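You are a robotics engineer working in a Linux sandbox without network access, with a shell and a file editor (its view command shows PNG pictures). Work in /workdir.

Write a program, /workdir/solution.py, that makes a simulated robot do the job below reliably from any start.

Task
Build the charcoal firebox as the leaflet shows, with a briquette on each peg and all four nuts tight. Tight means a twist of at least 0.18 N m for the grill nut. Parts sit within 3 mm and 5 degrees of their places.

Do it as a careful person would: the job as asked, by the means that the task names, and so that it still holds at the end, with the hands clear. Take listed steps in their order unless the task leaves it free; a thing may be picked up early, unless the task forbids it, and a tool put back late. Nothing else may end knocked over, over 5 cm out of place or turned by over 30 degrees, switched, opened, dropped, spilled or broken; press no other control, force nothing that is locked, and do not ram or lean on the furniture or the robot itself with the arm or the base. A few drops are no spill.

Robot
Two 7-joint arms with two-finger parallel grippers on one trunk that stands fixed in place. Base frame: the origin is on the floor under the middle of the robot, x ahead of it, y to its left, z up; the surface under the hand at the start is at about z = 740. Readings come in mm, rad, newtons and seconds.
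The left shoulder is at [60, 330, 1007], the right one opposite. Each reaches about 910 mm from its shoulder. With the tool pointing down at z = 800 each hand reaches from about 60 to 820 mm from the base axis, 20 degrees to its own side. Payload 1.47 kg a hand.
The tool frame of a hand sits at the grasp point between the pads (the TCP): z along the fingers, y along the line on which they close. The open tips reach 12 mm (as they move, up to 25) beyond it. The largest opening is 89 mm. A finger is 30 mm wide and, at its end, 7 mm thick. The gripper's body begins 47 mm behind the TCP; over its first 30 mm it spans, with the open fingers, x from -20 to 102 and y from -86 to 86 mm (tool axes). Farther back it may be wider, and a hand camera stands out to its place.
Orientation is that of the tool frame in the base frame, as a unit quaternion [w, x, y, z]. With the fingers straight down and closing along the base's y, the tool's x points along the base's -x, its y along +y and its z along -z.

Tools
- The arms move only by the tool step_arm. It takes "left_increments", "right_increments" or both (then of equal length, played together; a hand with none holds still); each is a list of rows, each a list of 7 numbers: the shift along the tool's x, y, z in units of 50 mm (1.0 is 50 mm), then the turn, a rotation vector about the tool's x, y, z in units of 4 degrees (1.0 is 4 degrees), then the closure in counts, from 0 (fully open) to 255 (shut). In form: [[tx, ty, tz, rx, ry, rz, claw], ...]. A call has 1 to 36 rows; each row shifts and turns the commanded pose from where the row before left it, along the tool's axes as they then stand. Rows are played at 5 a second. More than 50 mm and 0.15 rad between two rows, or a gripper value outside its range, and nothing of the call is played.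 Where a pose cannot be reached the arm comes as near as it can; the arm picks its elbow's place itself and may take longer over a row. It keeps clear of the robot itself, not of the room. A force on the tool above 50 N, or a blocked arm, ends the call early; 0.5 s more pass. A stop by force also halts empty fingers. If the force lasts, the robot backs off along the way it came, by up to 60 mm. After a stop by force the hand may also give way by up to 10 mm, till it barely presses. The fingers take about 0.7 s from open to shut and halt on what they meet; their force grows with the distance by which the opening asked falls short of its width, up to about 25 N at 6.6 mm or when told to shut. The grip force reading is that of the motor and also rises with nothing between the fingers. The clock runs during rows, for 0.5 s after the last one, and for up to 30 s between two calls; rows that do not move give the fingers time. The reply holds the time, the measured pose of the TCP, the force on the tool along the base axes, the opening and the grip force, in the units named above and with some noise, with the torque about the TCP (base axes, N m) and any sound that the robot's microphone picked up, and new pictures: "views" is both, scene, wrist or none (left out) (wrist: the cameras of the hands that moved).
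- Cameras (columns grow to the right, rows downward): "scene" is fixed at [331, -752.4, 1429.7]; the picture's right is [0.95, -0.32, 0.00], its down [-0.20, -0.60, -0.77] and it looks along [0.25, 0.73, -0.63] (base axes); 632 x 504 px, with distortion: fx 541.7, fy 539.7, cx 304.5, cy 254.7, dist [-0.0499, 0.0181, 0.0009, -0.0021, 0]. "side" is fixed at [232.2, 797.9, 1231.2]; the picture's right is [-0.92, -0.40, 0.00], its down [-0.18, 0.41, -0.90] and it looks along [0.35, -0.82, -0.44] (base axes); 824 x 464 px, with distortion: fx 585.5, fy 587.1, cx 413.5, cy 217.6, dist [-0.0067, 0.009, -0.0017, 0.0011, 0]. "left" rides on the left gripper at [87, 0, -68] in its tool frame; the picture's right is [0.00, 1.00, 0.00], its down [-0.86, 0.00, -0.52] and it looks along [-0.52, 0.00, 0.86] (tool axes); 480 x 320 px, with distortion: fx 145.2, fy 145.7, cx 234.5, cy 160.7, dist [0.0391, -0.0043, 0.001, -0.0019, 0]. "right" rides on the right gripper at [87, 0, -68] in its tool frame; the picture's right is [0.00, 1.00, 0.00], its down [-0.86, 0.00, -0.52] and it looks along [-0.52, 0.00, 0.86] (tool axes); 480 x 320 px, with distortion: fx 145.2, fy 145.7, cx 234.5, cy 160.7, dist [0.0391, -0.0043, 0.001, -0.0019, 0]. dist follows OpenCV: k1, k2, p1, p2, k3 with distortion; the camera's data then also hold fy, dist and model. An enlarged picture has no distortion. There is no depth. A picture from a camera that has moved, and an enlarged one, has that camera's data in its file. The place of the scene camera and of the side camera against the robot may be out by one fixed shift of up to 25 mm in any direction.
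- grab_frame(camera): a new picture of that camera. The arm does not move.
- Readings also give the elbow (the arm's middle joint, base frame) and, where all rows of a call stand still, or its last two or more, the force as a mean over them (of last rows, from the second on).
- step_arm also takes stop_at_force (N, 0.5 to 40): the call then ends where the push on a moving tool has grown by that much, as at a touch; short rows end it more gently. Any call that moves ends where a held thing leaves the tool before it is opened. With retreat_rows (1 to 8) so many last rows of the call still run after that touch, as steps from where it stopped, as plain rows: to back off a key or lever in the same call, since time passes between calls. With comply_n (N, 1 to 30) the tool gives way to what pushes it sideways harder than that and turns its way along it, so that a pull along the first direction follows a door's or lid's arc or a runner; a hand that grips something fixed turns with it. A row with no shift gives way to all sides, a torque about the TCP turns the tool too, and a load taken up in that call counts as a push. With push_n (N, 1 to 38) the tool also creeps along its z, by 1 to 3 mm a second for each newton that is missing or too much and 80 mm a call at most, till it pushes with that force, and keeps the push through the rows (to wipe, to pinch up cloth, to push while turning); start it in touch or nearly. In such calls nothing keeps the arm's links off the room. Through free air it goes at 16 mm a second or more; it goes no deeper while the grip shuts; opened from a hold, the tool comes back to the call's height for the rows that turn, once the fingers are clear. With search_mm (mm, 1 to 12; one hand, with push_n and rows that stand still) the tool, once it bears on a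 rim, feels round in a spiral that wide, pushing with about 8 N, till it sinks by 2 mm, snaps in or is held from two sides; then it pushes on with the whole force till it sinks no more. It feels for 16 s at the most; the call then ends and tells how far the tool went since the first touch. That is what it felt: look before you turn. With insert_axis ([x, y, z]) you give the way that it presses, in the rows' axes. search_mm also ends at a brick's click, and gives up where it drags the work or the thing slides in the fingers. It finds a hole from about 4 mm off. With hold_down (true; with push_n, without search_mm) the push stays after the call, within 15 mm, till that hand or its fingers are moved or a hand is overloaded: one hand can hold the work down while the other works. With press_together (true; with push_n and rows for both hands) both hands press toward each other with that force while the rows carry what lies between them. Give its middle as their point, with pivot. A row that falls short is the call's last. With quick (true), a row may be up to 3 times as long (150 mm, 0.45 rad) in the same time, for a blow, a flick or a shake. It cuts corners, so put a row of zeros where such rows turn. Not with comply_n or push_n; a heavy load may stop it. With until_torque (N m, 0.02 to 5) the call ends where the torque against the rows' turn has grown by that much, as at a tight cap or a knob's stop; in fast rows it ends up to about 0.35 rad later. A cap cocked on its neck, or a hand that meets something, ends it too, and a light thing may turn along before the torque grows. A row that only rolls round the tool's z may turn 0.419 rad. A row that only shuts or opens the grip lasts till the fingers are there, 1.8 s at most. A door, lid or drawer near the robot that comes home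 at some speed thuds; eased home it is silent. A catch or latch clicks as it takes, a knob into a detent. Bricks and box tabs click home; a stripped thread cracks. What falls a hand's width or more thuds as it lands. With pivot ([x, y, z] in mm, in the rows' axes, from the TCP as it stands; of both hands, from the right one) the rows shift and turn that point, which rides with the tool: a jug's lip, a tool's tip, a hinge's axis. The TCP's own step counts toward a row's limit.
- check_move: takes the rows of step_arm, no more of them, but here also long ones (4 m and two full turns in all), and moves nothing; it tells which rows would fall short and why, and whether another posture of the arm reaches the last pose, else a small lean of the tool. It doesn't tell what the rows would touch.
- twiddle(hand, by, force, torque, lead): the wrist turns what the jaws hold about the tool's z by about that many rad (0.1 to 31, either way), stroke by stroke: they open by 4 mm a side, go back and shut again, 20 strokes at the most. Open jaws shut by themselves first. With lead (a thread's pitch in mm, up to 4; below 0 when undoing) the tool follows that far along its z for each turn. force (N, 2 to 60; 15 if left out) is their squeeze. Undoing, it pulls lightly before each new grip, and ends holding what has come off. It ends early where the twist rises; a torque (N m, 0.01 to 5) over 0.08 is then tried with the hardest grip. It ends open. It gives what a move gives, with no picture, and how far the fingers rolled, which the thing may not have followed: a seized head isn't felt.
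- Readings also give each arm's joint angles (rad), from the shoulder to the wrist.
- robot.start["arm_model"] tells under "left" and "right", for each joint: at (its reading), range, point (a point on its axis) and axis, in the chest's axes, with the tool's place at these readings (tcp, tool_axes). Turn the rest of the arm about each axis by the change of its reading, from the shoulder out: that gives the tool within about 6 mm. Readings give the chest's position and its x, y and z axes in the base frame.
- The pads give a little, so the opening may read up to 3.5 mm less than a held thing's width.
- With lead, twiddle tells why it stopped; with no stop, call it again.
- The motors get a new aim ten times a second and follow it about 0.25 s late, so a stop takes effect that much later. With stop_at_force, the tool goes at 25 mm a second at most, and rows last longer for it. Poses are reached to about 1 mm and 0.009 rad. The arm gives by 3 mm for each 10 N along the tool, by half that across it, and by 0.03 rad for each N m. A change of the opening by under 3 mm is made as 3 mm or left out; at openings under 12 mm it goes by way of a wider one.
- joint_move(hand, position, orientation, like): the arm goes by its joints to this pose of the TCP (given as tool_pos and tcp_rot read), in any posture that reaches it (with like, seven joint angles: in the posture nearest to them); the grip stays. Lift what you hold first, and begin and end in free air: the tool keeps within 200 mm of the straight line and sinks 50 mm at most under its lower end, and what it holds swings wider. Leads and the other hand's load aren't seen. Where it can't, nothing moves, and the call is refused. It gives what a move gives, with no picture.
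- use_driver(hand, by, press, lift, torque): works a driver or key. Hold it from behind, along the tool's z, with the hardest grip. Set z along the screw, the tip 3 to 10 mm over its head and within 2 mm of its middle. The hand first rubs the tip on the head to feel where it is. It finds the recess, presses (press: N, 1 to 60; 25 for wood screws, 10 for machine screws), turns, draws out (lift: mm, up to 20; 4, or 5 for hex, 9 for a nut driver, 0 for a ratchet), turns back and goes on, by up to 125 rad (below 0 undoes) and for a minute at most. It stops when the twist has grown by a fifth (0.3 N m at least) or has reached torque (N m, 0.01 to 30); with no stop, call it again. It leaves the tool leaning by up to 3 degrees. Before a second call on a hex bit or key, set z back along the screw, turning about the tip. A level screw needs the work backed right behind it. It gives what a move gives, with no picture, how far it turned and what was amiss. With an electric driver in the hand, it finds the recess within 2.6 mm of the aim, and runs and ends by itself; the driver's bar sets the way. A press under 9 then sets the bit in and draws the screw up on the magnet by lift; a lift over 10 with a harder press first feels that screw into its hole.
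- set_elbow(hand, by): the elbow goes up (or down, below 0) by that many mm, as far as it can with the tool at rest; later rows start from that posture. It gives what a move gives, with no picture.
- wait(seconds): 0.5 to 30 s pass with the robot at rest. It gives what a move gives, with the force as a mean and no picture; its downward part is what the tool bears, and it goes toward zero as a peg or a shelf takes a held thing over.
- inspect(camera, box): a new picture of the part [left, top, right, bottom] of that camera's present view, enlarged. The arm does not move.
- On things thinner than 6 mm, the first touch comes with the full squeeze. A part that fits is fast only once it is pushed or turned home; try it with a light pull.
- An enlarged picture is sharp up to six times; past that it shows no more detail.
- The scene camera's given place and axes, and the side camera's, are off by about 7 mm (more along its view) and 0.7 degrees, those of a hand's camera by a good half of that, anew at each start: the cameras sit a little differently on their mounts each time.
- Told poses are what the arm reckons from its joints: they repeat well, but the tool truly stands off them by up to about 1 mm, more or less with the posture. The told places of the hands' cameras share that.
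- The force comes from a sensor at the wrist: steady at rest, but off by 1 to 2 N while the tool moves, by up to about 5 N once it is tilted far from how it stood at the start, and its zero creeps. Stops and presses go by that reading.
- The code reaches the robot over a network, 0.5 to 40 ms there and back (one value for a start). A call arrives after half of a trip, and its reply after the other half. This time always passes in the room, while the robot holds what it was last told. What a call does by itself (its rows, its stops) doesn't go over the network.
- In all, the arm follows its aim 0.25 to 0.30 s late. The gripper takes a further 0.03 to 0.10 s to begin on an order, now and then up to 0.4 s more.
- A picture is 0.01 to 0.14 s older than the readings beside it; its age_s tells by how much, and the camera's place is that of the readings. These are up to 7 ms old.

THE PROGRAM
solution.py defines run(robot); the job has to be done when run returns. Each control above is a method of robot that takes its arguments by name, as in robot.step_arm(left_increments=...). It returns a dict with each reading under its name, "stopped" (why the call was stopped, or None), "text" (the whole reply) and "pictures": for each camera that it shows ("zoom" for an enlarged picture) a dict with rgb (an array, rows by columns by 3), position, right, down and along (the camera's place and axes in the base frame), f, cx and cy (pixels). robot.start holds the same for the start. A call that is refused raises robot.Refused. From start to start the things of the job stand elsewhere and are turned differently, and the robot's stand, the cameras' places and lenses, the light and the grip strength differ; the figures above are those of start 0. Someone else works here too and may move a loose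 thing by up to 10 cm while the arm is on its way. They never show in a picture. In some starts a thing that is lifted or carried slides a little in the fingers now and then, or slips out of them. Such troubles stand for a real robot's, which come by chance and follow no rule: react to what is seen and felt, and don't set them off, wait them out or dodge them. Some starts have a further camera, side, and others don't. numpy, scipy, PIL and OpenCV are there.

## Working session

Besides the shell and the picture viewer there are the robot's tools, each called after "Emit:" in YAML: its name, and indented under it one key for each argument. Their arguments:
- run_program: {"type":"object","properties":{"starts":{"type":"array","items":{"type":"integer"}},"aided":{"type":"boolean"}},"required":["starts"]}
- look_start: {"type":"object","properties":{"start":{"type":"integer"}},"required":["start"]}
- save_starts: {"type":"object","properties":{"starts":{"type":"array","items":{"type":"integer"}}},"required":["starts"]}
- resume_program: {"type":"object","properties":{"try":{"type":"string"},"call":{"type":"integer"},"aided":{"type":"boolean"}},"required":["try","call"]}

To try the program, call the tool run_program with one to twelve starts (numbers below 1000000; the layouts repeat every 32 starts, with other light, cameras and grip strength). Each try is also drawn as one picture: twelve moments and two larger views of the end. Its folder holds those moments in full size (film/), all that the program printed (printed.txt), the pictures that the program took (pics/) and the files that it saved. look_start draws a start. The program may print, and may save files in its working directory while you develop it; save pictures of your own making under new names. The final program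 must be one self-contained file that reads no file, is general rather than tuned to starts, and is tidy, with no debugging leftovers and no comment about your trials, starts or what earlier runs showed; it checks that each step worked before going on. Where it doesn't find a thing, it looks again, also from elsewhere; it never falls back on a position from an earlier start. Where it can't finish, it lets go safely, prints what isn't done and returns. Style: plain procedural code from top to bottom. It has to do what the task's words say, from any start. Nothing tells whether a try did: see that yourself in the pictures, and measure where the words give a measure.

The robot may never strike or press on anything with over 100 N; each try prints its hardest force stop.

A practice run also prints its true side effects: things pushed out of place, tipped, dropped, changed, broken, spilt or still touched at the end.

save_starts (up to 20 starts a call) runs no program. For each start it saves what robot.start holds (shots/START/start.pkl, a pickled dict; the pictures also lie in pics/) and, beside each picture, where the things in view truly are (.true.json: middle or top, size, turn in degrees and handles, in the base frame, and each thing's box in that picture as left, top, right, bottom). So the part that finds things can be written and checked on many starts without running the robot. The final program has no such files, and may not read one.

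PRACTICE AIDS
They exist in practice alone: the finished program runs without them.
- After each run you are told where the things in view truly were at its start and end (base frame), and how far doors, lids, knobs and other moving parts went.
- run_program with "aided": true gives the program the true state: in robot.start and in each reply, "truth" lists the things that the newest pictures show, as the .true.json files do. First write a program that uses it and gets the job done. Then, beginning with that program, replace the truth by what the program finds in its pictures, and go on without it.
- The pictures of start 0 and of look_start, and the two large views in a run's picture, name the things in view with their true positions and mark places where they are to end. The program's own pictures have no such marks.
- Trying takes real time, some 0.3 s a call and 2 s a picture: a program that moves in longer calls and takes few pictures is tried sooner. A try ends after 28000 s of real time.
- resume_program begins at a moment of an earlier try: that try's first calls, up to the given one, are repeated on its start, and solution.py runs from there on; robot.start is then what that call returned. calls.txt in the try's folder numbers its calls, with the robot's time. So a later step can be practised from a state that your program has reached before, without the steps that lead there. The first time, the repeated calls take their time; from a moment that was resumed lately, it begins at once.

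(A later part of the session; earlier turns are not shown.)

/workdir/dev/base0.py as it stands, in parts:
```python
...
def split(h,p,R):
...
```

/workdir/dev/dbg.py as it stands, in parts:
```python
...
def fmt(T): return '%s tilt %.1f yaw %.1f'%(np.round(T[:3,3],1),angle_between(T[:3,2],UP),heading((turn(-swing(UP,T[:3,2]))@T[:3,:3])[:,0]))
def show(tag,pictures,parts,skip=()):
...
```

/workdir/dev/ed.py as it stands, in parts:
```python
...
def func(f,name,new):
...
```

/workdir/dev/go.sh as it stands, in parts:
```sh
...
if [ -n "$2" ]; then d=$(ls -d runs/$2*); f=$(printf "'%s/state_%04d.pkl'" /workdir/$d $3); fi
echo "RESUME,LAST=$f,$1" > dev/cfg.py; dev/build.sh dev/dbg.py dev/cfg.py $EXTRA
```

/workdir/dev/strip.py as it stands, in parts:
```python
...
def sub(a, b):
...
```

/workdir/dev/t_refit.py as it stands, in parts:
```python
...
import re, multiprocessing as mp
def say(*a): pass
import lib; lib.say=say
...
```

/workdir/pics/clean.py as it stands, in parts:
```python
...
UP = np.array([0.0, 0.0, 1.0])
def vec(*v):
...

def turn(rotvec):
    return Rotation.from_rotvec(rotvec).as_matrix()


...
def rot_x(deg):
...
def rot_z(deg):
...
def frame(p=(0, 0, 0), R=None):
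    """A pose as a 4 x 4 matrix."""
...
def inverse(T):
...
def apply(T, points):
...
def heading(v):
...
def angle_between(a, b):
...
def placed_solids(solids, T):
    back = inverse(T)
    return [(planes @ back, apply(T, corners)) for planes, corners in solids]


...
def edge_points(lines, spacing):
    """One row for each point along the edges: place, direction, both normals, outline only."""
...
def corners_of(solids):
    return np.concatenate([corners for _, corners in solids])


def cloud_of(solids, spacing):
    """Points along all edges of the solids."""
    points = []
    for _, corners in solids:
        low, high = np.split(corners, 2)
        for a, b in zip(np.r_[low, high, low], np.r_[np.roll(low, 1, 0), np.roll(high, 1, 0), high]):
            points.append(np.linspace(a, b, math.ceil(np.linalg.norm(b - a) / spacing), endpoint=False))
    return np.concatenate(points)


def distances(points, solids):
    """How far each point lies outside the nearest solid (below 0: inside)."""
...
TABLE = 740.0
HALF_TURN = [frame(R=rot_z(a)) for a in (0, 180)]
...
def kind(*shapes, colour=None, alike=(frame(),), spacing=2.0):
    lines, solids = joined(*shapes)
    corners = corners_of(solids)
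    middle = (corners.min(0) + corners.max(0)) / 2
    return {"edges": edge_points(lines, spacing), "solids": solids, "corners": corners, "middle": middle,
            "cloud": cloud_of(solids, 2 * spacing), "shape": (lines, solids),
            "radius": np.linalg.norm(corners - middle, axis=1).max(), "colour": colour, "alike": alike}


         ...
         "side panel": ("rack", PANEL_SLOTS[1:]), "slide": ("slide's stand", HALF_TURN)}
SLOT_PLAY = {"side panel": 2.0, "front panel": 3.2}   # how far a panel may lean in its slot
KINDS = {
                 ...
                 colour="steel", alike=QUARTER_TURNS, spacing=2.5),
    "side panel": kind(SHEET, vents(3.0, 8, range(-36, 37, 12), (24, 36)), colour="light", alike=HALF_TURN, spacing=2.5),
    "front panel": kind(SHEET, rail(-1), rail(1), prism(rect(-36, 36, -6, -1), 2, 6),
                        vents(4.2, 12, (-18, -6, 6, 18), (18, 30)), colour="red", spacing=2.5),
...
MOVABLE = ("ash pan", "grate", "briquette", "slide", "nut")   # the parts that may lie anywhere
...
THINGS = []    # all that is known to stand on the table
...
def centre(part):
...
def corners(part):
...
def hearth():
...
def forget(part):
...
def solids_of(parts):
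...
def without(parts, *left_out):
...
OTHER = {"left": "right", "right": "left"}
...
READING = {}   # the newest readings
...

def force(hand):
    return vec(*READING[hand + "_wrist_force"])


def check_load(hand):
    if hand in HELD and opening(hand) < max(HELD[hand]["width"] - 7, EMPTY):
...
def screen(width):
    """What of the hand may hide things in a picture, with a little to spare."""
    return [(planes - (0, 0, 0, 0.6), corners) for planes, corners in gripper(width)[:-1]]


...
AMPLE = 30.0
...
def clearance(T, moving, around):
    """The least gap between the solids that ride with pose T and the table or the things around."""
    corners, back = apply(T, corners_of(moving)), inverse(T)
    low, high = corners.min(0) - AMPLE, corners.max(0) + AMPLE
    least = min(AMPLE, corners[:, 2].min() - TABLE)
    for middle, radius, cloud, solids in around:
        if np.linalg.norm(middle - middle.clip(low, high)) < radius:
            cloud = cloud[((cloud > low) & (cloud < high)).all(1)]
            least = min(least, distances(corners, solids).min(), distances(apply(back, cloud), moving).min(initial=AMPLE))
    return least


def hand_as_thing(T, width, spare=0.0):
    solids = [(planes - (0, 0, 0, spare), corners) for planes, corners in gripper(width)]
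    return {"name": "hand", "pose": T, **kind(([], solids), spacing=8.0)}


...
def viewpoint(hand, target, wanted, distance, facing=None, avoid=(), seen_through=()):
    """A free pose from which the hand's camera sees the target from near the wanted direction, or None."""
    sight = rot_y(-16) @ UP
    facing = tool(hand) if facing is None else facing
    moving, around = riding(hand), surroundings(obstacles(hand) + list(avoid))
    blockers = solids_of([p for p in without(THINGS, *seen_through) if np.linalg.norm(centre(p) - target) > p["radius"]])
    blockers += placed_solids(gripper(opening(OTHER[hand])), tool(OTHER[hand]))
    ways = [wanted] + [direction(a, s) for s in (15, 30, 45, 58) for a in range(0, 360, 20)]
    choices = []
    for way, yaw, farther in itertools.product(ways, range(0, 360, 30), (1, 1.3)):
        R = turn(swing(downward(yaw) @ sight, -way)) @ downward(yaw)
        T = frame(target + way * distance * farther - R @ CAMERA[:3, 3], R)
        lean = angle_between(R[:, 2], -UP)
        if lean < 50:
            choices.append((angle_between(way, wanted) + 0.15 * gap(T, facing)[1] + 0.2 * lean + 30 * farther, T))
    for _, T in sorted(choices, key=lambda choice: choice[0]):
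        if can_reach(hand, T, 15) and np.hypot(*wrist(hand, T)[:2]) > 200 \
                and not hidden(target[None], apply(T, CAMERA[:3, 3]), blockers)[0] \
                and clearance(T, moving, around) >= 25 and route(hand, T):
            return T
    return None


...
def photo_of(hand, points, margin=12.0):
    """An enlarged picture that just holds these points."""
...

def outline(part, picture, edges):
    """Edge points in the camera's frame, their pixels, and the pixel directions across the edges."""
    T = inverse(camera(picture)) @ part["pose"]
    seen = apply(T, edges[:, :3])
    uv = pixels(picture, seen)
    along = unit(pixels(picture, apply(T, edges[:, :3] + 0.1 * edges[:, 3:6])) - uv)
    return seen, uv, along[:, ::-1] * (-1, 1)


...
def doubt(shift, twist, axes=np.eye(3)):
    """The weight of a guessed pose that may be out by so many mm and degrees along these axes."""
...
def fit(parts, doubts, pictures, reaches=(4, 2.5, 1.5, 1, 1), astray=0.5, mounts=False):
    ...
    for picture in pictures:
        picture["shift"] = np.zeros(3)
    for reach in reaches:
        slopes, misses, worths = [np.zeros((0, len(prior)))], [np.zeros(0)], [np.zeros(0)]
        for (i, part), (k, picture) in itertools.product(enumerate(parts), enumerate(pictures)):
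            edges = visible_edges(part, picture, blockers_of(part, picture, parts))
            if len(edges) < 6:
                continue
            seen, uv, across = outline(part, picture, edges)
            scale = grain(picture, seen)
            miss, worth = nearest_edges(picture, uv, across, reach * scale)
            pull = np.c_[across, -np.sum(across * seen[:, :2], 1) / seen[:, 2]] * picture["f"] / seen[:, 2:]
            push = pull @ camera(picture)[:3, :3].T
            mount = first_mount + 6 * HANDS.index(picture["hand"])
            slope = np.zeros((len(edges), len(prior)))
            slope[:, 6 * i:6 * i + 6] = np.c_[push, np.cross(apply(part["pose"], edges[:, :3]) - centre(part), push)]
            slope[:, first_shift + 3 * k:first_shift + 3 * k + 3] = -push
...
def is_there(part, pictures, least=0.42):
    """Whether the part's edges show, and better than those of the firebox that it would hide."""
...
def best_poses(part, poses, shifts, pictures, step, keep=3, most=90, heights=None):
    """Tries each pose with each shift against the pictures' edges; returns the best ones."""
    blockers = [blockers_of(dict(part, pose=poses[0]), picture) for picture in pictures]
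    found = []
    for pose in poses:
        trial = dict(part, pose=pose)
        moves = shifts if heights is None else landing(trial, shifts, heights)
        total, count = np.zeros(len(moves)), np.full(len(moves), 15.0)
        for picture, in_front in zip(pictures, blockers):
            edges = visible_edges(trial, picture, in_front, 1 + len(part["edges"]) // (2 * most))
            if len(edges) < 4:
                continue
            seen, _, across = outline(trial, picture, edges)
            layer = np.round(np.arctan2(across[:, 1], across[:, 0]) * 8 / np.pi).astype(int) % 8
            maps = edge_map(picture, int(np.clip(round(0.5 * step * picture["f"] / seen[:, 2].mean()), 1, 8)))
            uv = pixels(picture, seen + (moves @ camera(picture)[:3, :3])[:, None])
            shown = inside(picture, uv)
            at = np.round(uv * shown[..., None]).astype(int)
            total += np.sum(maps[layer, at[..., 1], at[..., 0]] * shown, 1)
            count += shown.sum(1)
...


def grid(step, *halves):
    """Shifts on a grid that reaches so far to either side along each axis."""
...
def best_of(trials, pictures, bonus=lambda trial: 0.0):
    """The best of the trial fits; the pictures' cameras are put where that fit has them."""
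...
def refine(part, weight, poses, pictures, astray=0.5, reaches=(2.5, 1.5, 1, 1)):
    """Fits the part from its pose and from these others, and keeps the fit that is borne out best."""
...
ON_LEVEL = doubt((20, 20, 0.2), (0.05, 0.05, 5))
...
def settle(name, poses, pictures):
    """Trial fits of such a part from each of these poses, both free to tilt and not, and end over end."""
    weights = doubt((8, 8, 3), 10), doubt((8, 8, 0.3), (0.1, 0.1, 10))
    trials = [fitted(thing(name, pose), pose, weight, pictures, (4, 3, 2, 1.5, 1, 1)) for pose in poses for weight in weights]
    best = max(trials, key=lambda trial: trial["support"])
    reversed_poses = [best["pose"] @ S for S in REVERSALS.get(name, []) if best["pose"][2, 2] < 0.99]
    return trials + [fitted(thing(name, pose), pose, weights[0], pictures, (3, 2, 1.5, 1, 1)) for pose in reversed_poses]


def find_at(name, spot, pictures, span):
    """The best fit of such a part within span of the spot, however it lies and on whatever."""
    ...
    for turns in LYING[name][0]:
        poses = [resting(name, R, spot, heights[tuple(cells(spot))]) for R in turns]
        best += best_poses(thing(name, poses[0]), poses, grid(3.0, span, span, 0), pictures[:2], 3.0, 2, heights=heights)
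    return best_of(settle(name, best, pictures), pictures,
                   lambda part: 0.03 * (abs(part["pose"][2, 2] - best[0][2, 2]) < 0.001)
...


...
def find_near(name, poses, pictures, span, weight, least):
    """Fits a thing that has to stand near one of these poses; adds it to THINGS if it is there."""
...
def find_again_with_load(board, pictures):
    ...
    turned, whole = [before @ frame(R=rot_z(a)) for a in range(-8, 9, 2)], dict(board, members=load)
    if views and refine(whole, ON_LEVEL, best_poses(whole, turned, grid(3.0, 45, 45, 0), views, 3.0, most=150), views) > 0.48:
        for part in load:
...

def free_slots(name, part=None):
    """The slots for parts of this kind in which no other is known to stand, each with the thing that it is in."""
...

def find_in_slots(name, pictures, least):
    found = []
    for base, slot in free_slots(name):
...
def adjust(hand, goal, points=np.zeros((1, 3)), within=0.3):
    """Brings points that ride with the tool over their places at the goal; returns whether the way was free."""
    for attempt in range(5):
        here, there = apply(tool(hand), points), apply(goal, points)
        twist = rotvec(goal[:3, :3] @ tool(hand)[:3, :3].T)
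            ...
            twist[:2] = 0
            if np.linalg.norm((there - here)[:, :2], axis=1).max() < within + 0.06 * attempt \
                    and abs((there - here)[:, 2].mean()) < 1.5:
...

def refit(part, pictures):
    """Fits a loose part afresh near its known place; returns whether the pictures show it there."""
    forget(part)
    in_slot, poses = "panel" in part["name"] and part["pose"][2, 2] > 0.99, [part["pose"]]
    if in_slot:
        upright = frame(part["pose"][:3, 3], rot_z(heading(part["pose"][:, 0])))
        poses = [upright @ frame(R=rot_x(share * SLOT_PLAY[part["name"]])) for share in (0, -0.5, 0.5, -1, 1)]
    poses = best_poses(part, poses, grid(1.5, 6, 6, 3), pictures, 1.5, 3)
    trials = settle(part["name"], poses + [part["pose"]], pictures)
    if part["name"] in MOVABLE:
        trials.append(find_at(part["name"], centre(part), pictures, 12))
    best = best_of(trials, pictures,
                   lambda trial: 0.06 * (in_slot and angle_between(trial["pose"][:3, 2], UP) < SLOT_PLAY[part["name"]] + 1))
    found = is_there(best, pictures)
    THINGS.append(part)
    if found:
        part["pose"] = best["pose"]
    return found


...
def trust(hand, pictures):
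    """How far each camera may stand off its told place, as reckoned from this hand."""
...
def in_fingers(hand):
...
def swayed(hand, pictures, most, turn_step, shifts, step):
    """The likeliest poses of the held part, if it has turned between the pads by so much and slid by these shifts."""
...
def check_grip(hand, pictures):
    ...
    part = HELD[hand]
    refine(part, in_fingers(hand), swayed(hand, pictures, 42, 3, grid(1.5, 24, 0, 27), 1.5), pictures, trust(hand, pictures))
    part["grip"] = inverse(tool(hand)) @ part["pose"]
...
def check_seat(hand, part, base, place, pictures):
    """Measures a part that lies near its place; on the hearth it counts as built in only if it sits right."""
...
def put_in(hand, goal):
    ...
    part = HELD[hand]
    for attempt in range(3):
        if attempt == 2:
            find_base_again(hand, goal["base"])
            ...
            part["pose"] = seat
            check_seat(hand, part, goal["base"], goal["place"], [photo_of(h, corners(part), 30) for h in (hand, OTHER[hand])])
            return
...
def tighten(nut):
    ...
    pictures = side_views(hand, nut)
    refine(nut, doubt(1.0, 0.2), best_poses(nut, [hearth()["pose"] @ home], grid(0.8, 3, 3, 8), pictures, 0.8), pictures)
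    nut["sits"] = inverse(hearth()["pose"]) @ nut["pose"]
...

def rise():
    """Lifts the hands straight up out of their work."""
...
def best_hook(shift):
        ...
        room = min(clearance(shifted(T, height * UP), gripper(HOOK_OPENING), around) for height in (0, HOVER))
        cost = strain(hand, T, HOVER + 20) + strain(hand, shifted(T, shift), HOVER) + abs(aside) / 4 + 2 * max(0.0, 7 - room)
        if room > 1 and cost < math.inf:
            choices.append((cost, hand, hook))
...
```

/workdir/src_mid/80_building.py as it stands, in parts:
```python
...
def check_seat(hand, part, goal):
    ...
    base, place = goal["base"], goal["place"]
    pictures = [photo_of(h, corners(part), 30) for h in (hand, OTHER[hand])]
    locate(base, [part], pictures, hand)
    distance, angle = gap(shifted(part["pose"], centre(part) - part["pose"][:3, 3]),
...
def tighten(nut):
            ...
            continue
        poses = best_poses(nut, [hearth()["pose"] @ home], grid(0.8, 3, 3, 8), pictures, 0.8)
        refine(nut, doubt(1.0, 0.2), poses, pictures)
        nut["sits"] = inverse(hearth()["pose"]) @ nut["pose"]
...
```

```bash
cd /workdir && cp -r src src_046pre && python - <<'E'
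import sys,re,glob; sys.path.insert(0,'dev')
from ed import *
sub('10','''def turn(rotvec):
    return Rotation.from_rotvec(rotvec).as_matrix()''','''def turn(vector):
    return Rotation.from_rotvec(vector).as_matrix()''')
sub('20','''apply(T, corners)) for planes, corners in solids]''','''apply(T, vertices)) for planes, vertices in solids]''')
sub('20','''[corners for _, corners in solids]''','''[vertices for _, vertices in solids]''')
sub('20','''    for _, corners in solids:
        low, high = np.split(corners, 2)''','''    for _, vertices in solids:
        low, high = np.split(vertices, 2)''')
sub('30','''    corners = corners_of(solids)
    middle = (corners.min(0) + corners.max(0)) / 2
    return {"edges": edge_points(lines, spacing), "solids": solids, "corners": corners, "middle": middle,''','''    vertices = corners_of(solids)
    middle = (vertices.min(0) + vertices.max(0)) / 2
    return {"edges": edge_points(lines, spacing), "solids": solids, "corners": vertices, "middle": middle,''')
sub('30','np.linalg.norm(corners - middle, axis=1)','np.linalg.norm(vertices - middle, axis=1)')
sub('30','''(24, 36)), colour="light", alike=HALF_TURN, spacing=2.5),''','''(24, 36)),
                       colour="light", alike=HALF_TURN, spacing=2.5),''')
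sub('40','''(0, 0, 0, 0.6), corners) for planes, corners in''','''(0, 0, 0, 0.6), vertices) for planes, vertices in''')
sub('40','''def force(hand):
    return vec(*READING[hand + "_wrist_force"])


''','')
sub('45','''    corners, back = apply(T, corners_of(moving)), inverse(T)
    low, high = corners.min(0) - AMPLE, corners.max(0) + AMPLE
    least = min(AMPLE, corners[:, 2].min() - TABLE)''','''    vertices, back = apply(T, corners_of(moving)), inverse(T)
    low, high = vertices.min(0) - AMPLE, vertices.max(0) + AMPLE
    least = min(AMPLE, vertices[:, 2].min() - TABLE)''')
sub('45','''            cloud = cloud[((cloud > low) & (cloud < high)).all(1)]
            least = min(least, distances(corners, solids).min(), distances(apply(back, cloud), moving).min(initial=AMPLE))''','''            near = apply(back, cloud[((cloud > low) & (cloud < high)).all(1)])
            least = min(least, distances(vertices, solids).min(), distances(near, moving).min(initial=AMPLE))''')
sub('45','''(0, 0, 0, spare), corners) for planes, corners in''','''(0, 0, 0, spare), vertices) for planes, vertices in''')
sub('45','''    blockers = solids_of([p for p in without(THINGS, *seen_through) if np.linalg.norm(centre(p) - target) > p["radius"]])''','''    blockers = solids_of([part for part in without(THINGS, *seen_through)
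                          if np.linalg.norm(centre(part) - target) > part["radius"]])''')
s=open('src/50_vision.py').read()
s=s.replace('def outline(part','def projected(part').replace('= outline(','= projected(')
open('src/50_vision.py','w').write(s)
sub('55','''(4, 3, 2, 1.5, 1, 1)) for pose in poses for weight in weights]''','''(4, 3, 2, 1.5, 1, 1))
              for pose in poses for weight in weights]''')
sub('55','''    reversed_poses = [best''','''    upended = [best''')
sub('55','''for pose in reversed_poses]''','''for pose in upended]''')
sub('55','''grid(3.0, span, span, 0), pictures[:2], 3.0, 2, heights=heights)''','''grid(3.0, span, span, 0), pictures[:2], 3.0,
                           keep=2, heights=heights)''')
sub('55','''    if views and refine(whole, ON_LEVEL, best_poses(whole, turned, grid(3.0, 45, 45, 0), views, 3.0, most=150), views) > 0.48:''','''    poses = best_poses(whole, turned, grid(3.0, 45, 45, 0), views, 3.0, most=150)
    if views and refine(whole, ON_LEVEL, poses, views) > 0.48:''')
sub('55','''    found = []
    for base, slot in free_slots(name):
        leans = [base["pose"] @ slot @ frame(R=rot_x(share * SLOT_PLAY.get(name, 2.0))) for share in (0, -0.6, 0.6, -1, 1)]
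        found += find_near(name, leans,''','''    found = []
    for base, slot in free_slots(name):
        found += find_near(name, leans_in_slot(name, base["pose"] @ slot),''')
sub('55','''def find_in_slots(name, pictures, least):
''','''def leans_in_slot(name, upright):
    return [upright @ frame(R=rot_x(share * SLOT_PLAY[name])) for share in (0, -0.6, 0.6, -1, 1)]


def find_in_slots(name, pictures, least):
    """Looks for parts of this kind in their free slots; adds them to THINGS and returns them."""
''')
sub('30','''SLOT_PLAY = {"side panel": 2.0, "front panel": 3.2}   # how far a panel may lean in its slot''','''SLOT_PLAY = {"post": 2.0, "side panel": 2.0, "front panel": 3.2, "slide": 3.4}   # how far each may lean there''')
func('70','refit','''def refit(part, pictures):
    """Fits a loose part afresh near its known place; returns whether the pictures show it there."""
    forget(part)
    name, pose = part["name"], part["pose"]
    in_slot = "panel" in name and pose[2, 2] > 0.99
    guesses = leans_in_slot(name, frame(pose[:3, 3], rot_z(heading(pose[:, 0])))) if in_slot else [pose]
    trials = settle(name, best_poses(part, guesses, grid(1.5, 6, 6, 3), pictures, 1.5) + [pose], pictures)
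    if name in MOVABLE:
        trials.append(find_at(name, centre(part), pictures, 12))
    best = best_of(trials, pictures,
                   lambda trial: 0.06 * (in_slot and angle_between(trial["pose"][:3, 2], UP) < SLOT_PLAY[name] + 1))
    found = is_there(best, pictures)
    THINGS.append(part)
    say("refit", part["name"], [round(t["support"], 2) for t in trials], np.round(centre(best) - centre(part), 1), fmt(best["pose"]))
    show("refit", pictures, [best], [part])
    if found:
        part["pose"] = best["pose"]
    return found
''')
sub('70','''    for attempt in range(5):
        here''','''    for tries in range(5):
        here''')
sub('70','within + 0.06 * attempt','within + 0.06 * tries')
sub('70','''    refine(part, in_fingers(hand), swayed(hand, pictures, 42, 3, grid(1.5, 24, 0, 27), 1.5), pictures, trust(hand, pictures))''','''    poses = swayed(hand, pictures, 42, 3, grid(1.5, 24, 0, 27), 1.5)
    refine(part, in_fingers(hand), poses, pictures, trust(hand, pictures))''')
sub('80','''    for attempt in range(3):
        if attempt == 2:''','''    for tries in range(3):
        if tries == 2:''')
sub('80','''            check_seat(hand, part, goal["base"], goal["place"], [photo_of(h, corners(part), 30) for h in (hand, OTHER[hand])])''','''            pictures = [photo_of(h, corners(part), 30) for h in (hand, OTHER[hand])]
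            check_seat(hand, part, goal["base"], goal["place"], pictures)''')
sub('80','''    refine(nut, doubt(1.0, 0.2), best_poses(nut, [hearth()["pose"] @ home], grid(0.8, 3, 3, 8), pictures, 0.8), pictures)''','''    poses = best_poses(nut, [hearth()["pose"] @ home], grid(0.8, 3, 3, 8), pictures, 0.8)
    refine(nut, doubt(1.0, 0.2), poses, pictures)''')
sub('85','def rise():','def lift_clear():')
sub('85','            rise()\n','            lift_clear()\n')
sub('85',''' + abs(aside) / 4 + 2 * max(0.0, 7 - room)''',''' \\
            + abs(aside) / 4 + 2 * max(0.0, 7 - room)''')
s=open('dev/dbg.py').read()
if 'def force' not in s:
    open('dev/dbg.py','w').write(s.replace('def say(*a):','def force(hand): return vec(*READING[hand + "_wrist_force"])\ndef say(*a):',1))
E
grep -n "outline(" src/*.py dev/*.py | head; python dev/strip.py /workdir/pics/clean.py; cd dev; (time python t_refit.py) 2>&1 | tail -22 | cut -c1-120; cat s3.py | head -30
```

```text
dev/e2.py:11:            seen,uv,across=outline(whole,picture,edges); worths.append(nearest_edges(picture,uv,across,grain(picture,seen))[1])
dev/pf.py:18:            seen,uv,across=outline(part,pic,e); sc=grain(pic,seen)
unused top-level: []
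2301 lines; over 120: []
('042_start122', 519, 'side panel', np.True_, 89.9, 89.9, array([ 0.3, -0.1,  0.3]))
('042_start122', 536, 'side panel', np.True_, 89.9, 89.9, array([-0.5, -0.2,  0.1]))
('042_start122', 541, 'side panel', np.True_, 89.9, 89.9, array([ 0.2,  0.1, -1. ]))
('042_start124', 537, 'front panel', np.True_, 0.4, 3.4, array([-6.8, -0.8,  1. ]))
('042_start126', 452, 'front panel', np.True_, 0.5, 3.3, array([-0.4, -0.4,  1.3]))
('042_start129', 468, 'side panel', np.True_, 1.7, 1.2, array([ 0.8,  0.1, -2.9]))
('042_start130', 475, 'side panel', np.True_, 90.0, 90.0, array([-0.3, -0.2,  0.7]))
('045_start134', 446, 'side panel', np.True_, 2.5, 1.8, array([-0.5, -0.4,  0.7]))
('045_start135', 450, 'side panel', np.True_, 4.9, 1.0, array([-2.1, -0.6, -2.9]))
('045_start135', 499, 'side panel', np.True_, 5.6, 1.8, array([-0.7, -0.6,  0.8]))
('045_start135', 513, 'side panel', np.True_, 5.6, 1.7, array([-0.6, -0. , -0.5]))
('045_start135', 527, 'side panel', np.True_, 5.5, 1.2, array([-1.4,  0.4, -3.9]))
('045_start135', 541, 'side panel', np.True_, 5.6, 1.8, array([-0.7, -0.5,  0.7]))
('045_start135', 555, 'side panel', np.True_, 5.6, 1.7, array([-0.9,  0.3, -0.4]))
('045_start136', 459, 'front panel', np.True_, 2.4, 3.4, array([-2.7, -0.9,  0.6]))
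('045_start139', 400, 'side panel', np.True_, 4.1, 1.9, array([-1. ,  0.6,  0.2]))
('045_start139', 464, 'front panel', np.True_, 4.8, 3.5, array([0.7, 0.4, 0.2]))
('045_start140', 546, 'front panel', np.True_, 0.5, 3.1, array([-1.1, -0.1,  0.7]))

real	0m39.408s
user	1m8.273s
sys	0m1.793s
from lib import *
import lib,re
LOG=[]
def say(*a): LOG.append(' '.join(str(x) for x in a))
lib.say=say
def detect(D):
    S=D['survey']; ON_TABLE[:]=True; LOG.clear()
    for p in S+D['cal']: p['shift']=np.zeros(3)
    t=time.time(); find_table(S); find_clutter(S); h=find('hearth',S,1,1)[0]; T=[time.time()-t]
    h['pose']=facing_robot(h)
    fit([h],[ON_LEVEL],D['cal'],(16,12,8,6,4,2.5,1.5,1),mounts=True)
    fit([h],[ON_LEVEL],D['cal']+S,(3,2,1.5,1,1),mounts=True)
    t=time.time(); find_rack(S)
    for n in ('post','front panel','side panel'): find_in_slots(n,S,0.3)
    find_board(S); big=named('hearth')+named('rack')+named('board')
    fit(big,[ON_LEVEL]*len(big),D['cal']+S,(3,2,1.5,1,1),mounts=True); T.append(time.time()-t)
    for n in MOVABLE:
        t=time.time(); find_parts(n,S); T.append(time.time()-t)
    return T
if __name__=='__main__':
  ims=[]
  sel=sys.argv[1:]
  for f in surveys():
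    D=load(f)
    if sel and D['start'] not in sel: continue
    T=detect(D); out=[]
    for t in D['truth']:
        c=[p for p in named(t['name'])]
        if not c: out.append('MISSING '+t['name']); continue
        p=min(c,key=lambda p:np.linalg.norm(centre(p)-t['centre'])); e=np.linalg.norm(centre(p)-t['centre']); ti=angle_between(p['pose'][:3,2],UP)
```

```bash
cd /workdir/dev && (time python s3.py) 2>&1 | tail -40 | cut -c1-170
```

```text
64 [0.7 4.8 0.7 0.6 1.6 1.4 1.8] [] nuts [(746, 1), (754, 2), (746, 0), (754, 0)]
    hearth [638.9  14.5 740.4] tilt 0.1 yaw -91.8 pull [-113.92    0.      0.  ] ('left', '[-0.  96.6 33.1] tilt 16.0 yaw -90.0') [814]
     ['0.22', '0.22'] panel/post 0.54
65 [1.8 5.  3.6 3.4 1.6 1.5 2. ] [] nuts [(748, 11), (747, 0), (754, 0), (747, 0)]
    hearth [591.8 101.2 740.2] tilt 0.0 yaw -100.0 pull [-66.85   0.     0.  ] ('left', '[-0.  98.  28.8] tilt 0.0 yaw -90.0') [794]
     ['0.2', '0.19'] panel/post 0.39
68 [0.6 4.8 0.7 0.6 1.5 1.6 2. ] [] nuts [(746, 1), (747, 0), (746, 0), (754, 0)]
    hearth [593.9 -30.2 740.4] tilt 0.0 yaw -93.8 pull [-68.92   0.     0.  ] ('right', '[-0.  98.  28.8] tilt 0.0 yaw -90.0') [798]
     ['0.26', '0.26'] panel/post 0.51
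71 [1.7 4.9 3.9 0.6 1.3 1.8 2.4] [] nuts [(746, 1), (754, 0), (747, 2), (747, 0)]
    hearth [682.3 -27.8 740.4] tilt 0.1 yaw -77.2 pull [-157.32    0.      0.  ] ('right', '[-0.  95.5 35.1] tilt 24.0 yaw -90.0') [846]
     ['0.19', '0.21'] panel/post 0.52
73 [0.5 4.5 0.9 0.6 1.2 1.6 1.8] [] nuts [(746, 0), (746, 0), (746, 0), (752, 90)]
    hearth [572.9 -57.3 740.4] tilt 0.1 yaw -94.6 pull [-47.83   0.     0.  ] ('right', '[-0.  98.  28.8] tilt 0.0 yaw -90.0') [818]
     ['0.22', '0.23'] panel/post 0.48
75 [0.5 4.4 0.7 0.6 1.6 1.2 1.1] [] nuts [(746, 0), (746, 0), (754, 0), (747, 15)]
    hearth [581.7 183.  740.3] tilt 0.1 yaw -91.0 pull [-56.7   0.    0. ] ('left', '[-0.  98.  28.8] tilt 0.0 yaw -90.0') [802]
     ['0.23', '0.26'] panel/post 0.58
77 [1.6 4.4 0.6 0.5 1.5 1.5 1.4] [] nuts [(747, 0), (747, 0), (747, 0), (746, 0)]
    hearth [674.6 122.6 740.3] tilt 0.1 yaw -82.2 pull [-149.59    0.      0.  ] ('left', '[-0.  96.6 33.1] tilt 16.0 yaw -90.0') [810]
     ['0.17', '0.17'] panel/post 0.44
78 [0.5 3.8 0.6 0.5 1.  0.1 1.9] [] nuts [(747, 0), (747, 0), (747, 0), (746, 0)]
    hearth [662.4 -34.6 740.3] tilt 0.1 yaw -100.0 pull [-137.43    0.      0.  ] ('right', '[-0.  96.6 33.1] tilt 16.0 yaw -90.0') [854]
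     ['0.65', '0.58'] panel/post 0.54
80 [1.5 4.2 0.7 0.6 1.2 1.1 1.9] [] nuts [(747, 0), (746, 0), (754, 0), (746, 1)]
    hearth [663.5 -59.6 740.1] tilt 0.1 yaw -92.3 pull [-138.52    0.      0.  ] ('right', '[-0.  96.6 33.1] tilt 16.0 yaw -90.0') [818]
     ['0.3', '0.29'] panel/post 0.52
85 [0.5 4.  0.8 3.  1.6 1.7 1.6] [] nuts [(747, 0), (747, 2), (747, 0), (747, 1)]
    hearth [673.2 108.8 740.3] tilt 0.1 yaw -106.5 pull [-148.2    0.     0. ] ('left', '[-0.  96.6 33.1] tilt 16.0 yaw -90.0') [866]
     ['0.25', '0.3'] panel/post 0.48
86 [1.7 4.6 0.7 0.8 1.6 0.7 1.9] [] nuts [(746, 0), (749, 21), (755, 1)]
    hearth [710.  118.7 740.4] tilt 0.0 yaw -87.5 pull [-184.99    0.      0.  ] ('left', '[-0.  95.5 35.1] tilt 24.0 yaw -90.0') [862]
     ['0.29', '0.33'] panel/post 0.5
91 [0.5 4.6 0.6 0.6 1.  1.6 1.9] ['ash pan err 3.3 tilt 0/0'] nuts [(746, 0), (748, 15), (747, 0), (755, 2)]
    hearth [532.2 -46.  740.3] tilt 0.1 yaw -93.9 pull None None [810]
     ['0.33', '0.31'] panel/post 0.56

real	2m34.636s
user	2m56.528s
sys	0m0.230s
```

```bash
cd /workdir && python dev/strip.py && cp -r src src_046 && cp solution.py pics/solution_046.py && grep -n "open(\|print(\|say(\|show(\|keep(\|fmt(\|truth\|pickle" solution.py; tail -25 solution.py
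```

```text
unused top-level: []
2301 lines; over 120: []
2145:            print(f"Looking again, as {loss.args[0]}.")
2149:            print(f"Trying again, as {trouble}.")
2299:        print(f"Not done: {', '.join(name for name, _ in steps_left())}.")
2301:        print("The firebox is built and its four nuts are tight.")
    for tries in range(1, 16):
        attempt(advance, name, place)
        if not steps_left() or steps_left()[0][1] is not place:
            return True
        if tries % 5 == 0:
            attempt(look_everywhere, name)
    return False


def run(robot):
    chest = vec(*robot.start["chest position"])
    LINK.update(robot=robot, left=chest + (60, 330, 0), right=chest + (60, -330, 0), lenses=robot.start["pictures"])
    READING.update(robot.start)
    CLAW.update(left=0.0, right=0.0)
    if any(attempt(take_stock, *manner) for manner in SURVEYS):
        while steps_left() and do_step(*steps_left()[0]):
            pass
    for hand in list(HELD):
        attempt(lay_down, hand)
    for hand in HANDS:
        attempt(park, hand)
    if steps_left():
        print(f"Not done: {', '.join(name for name, _ in steps_left())}.")
    else:
        print("The firebox is built and its four nuts are tight.")
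```

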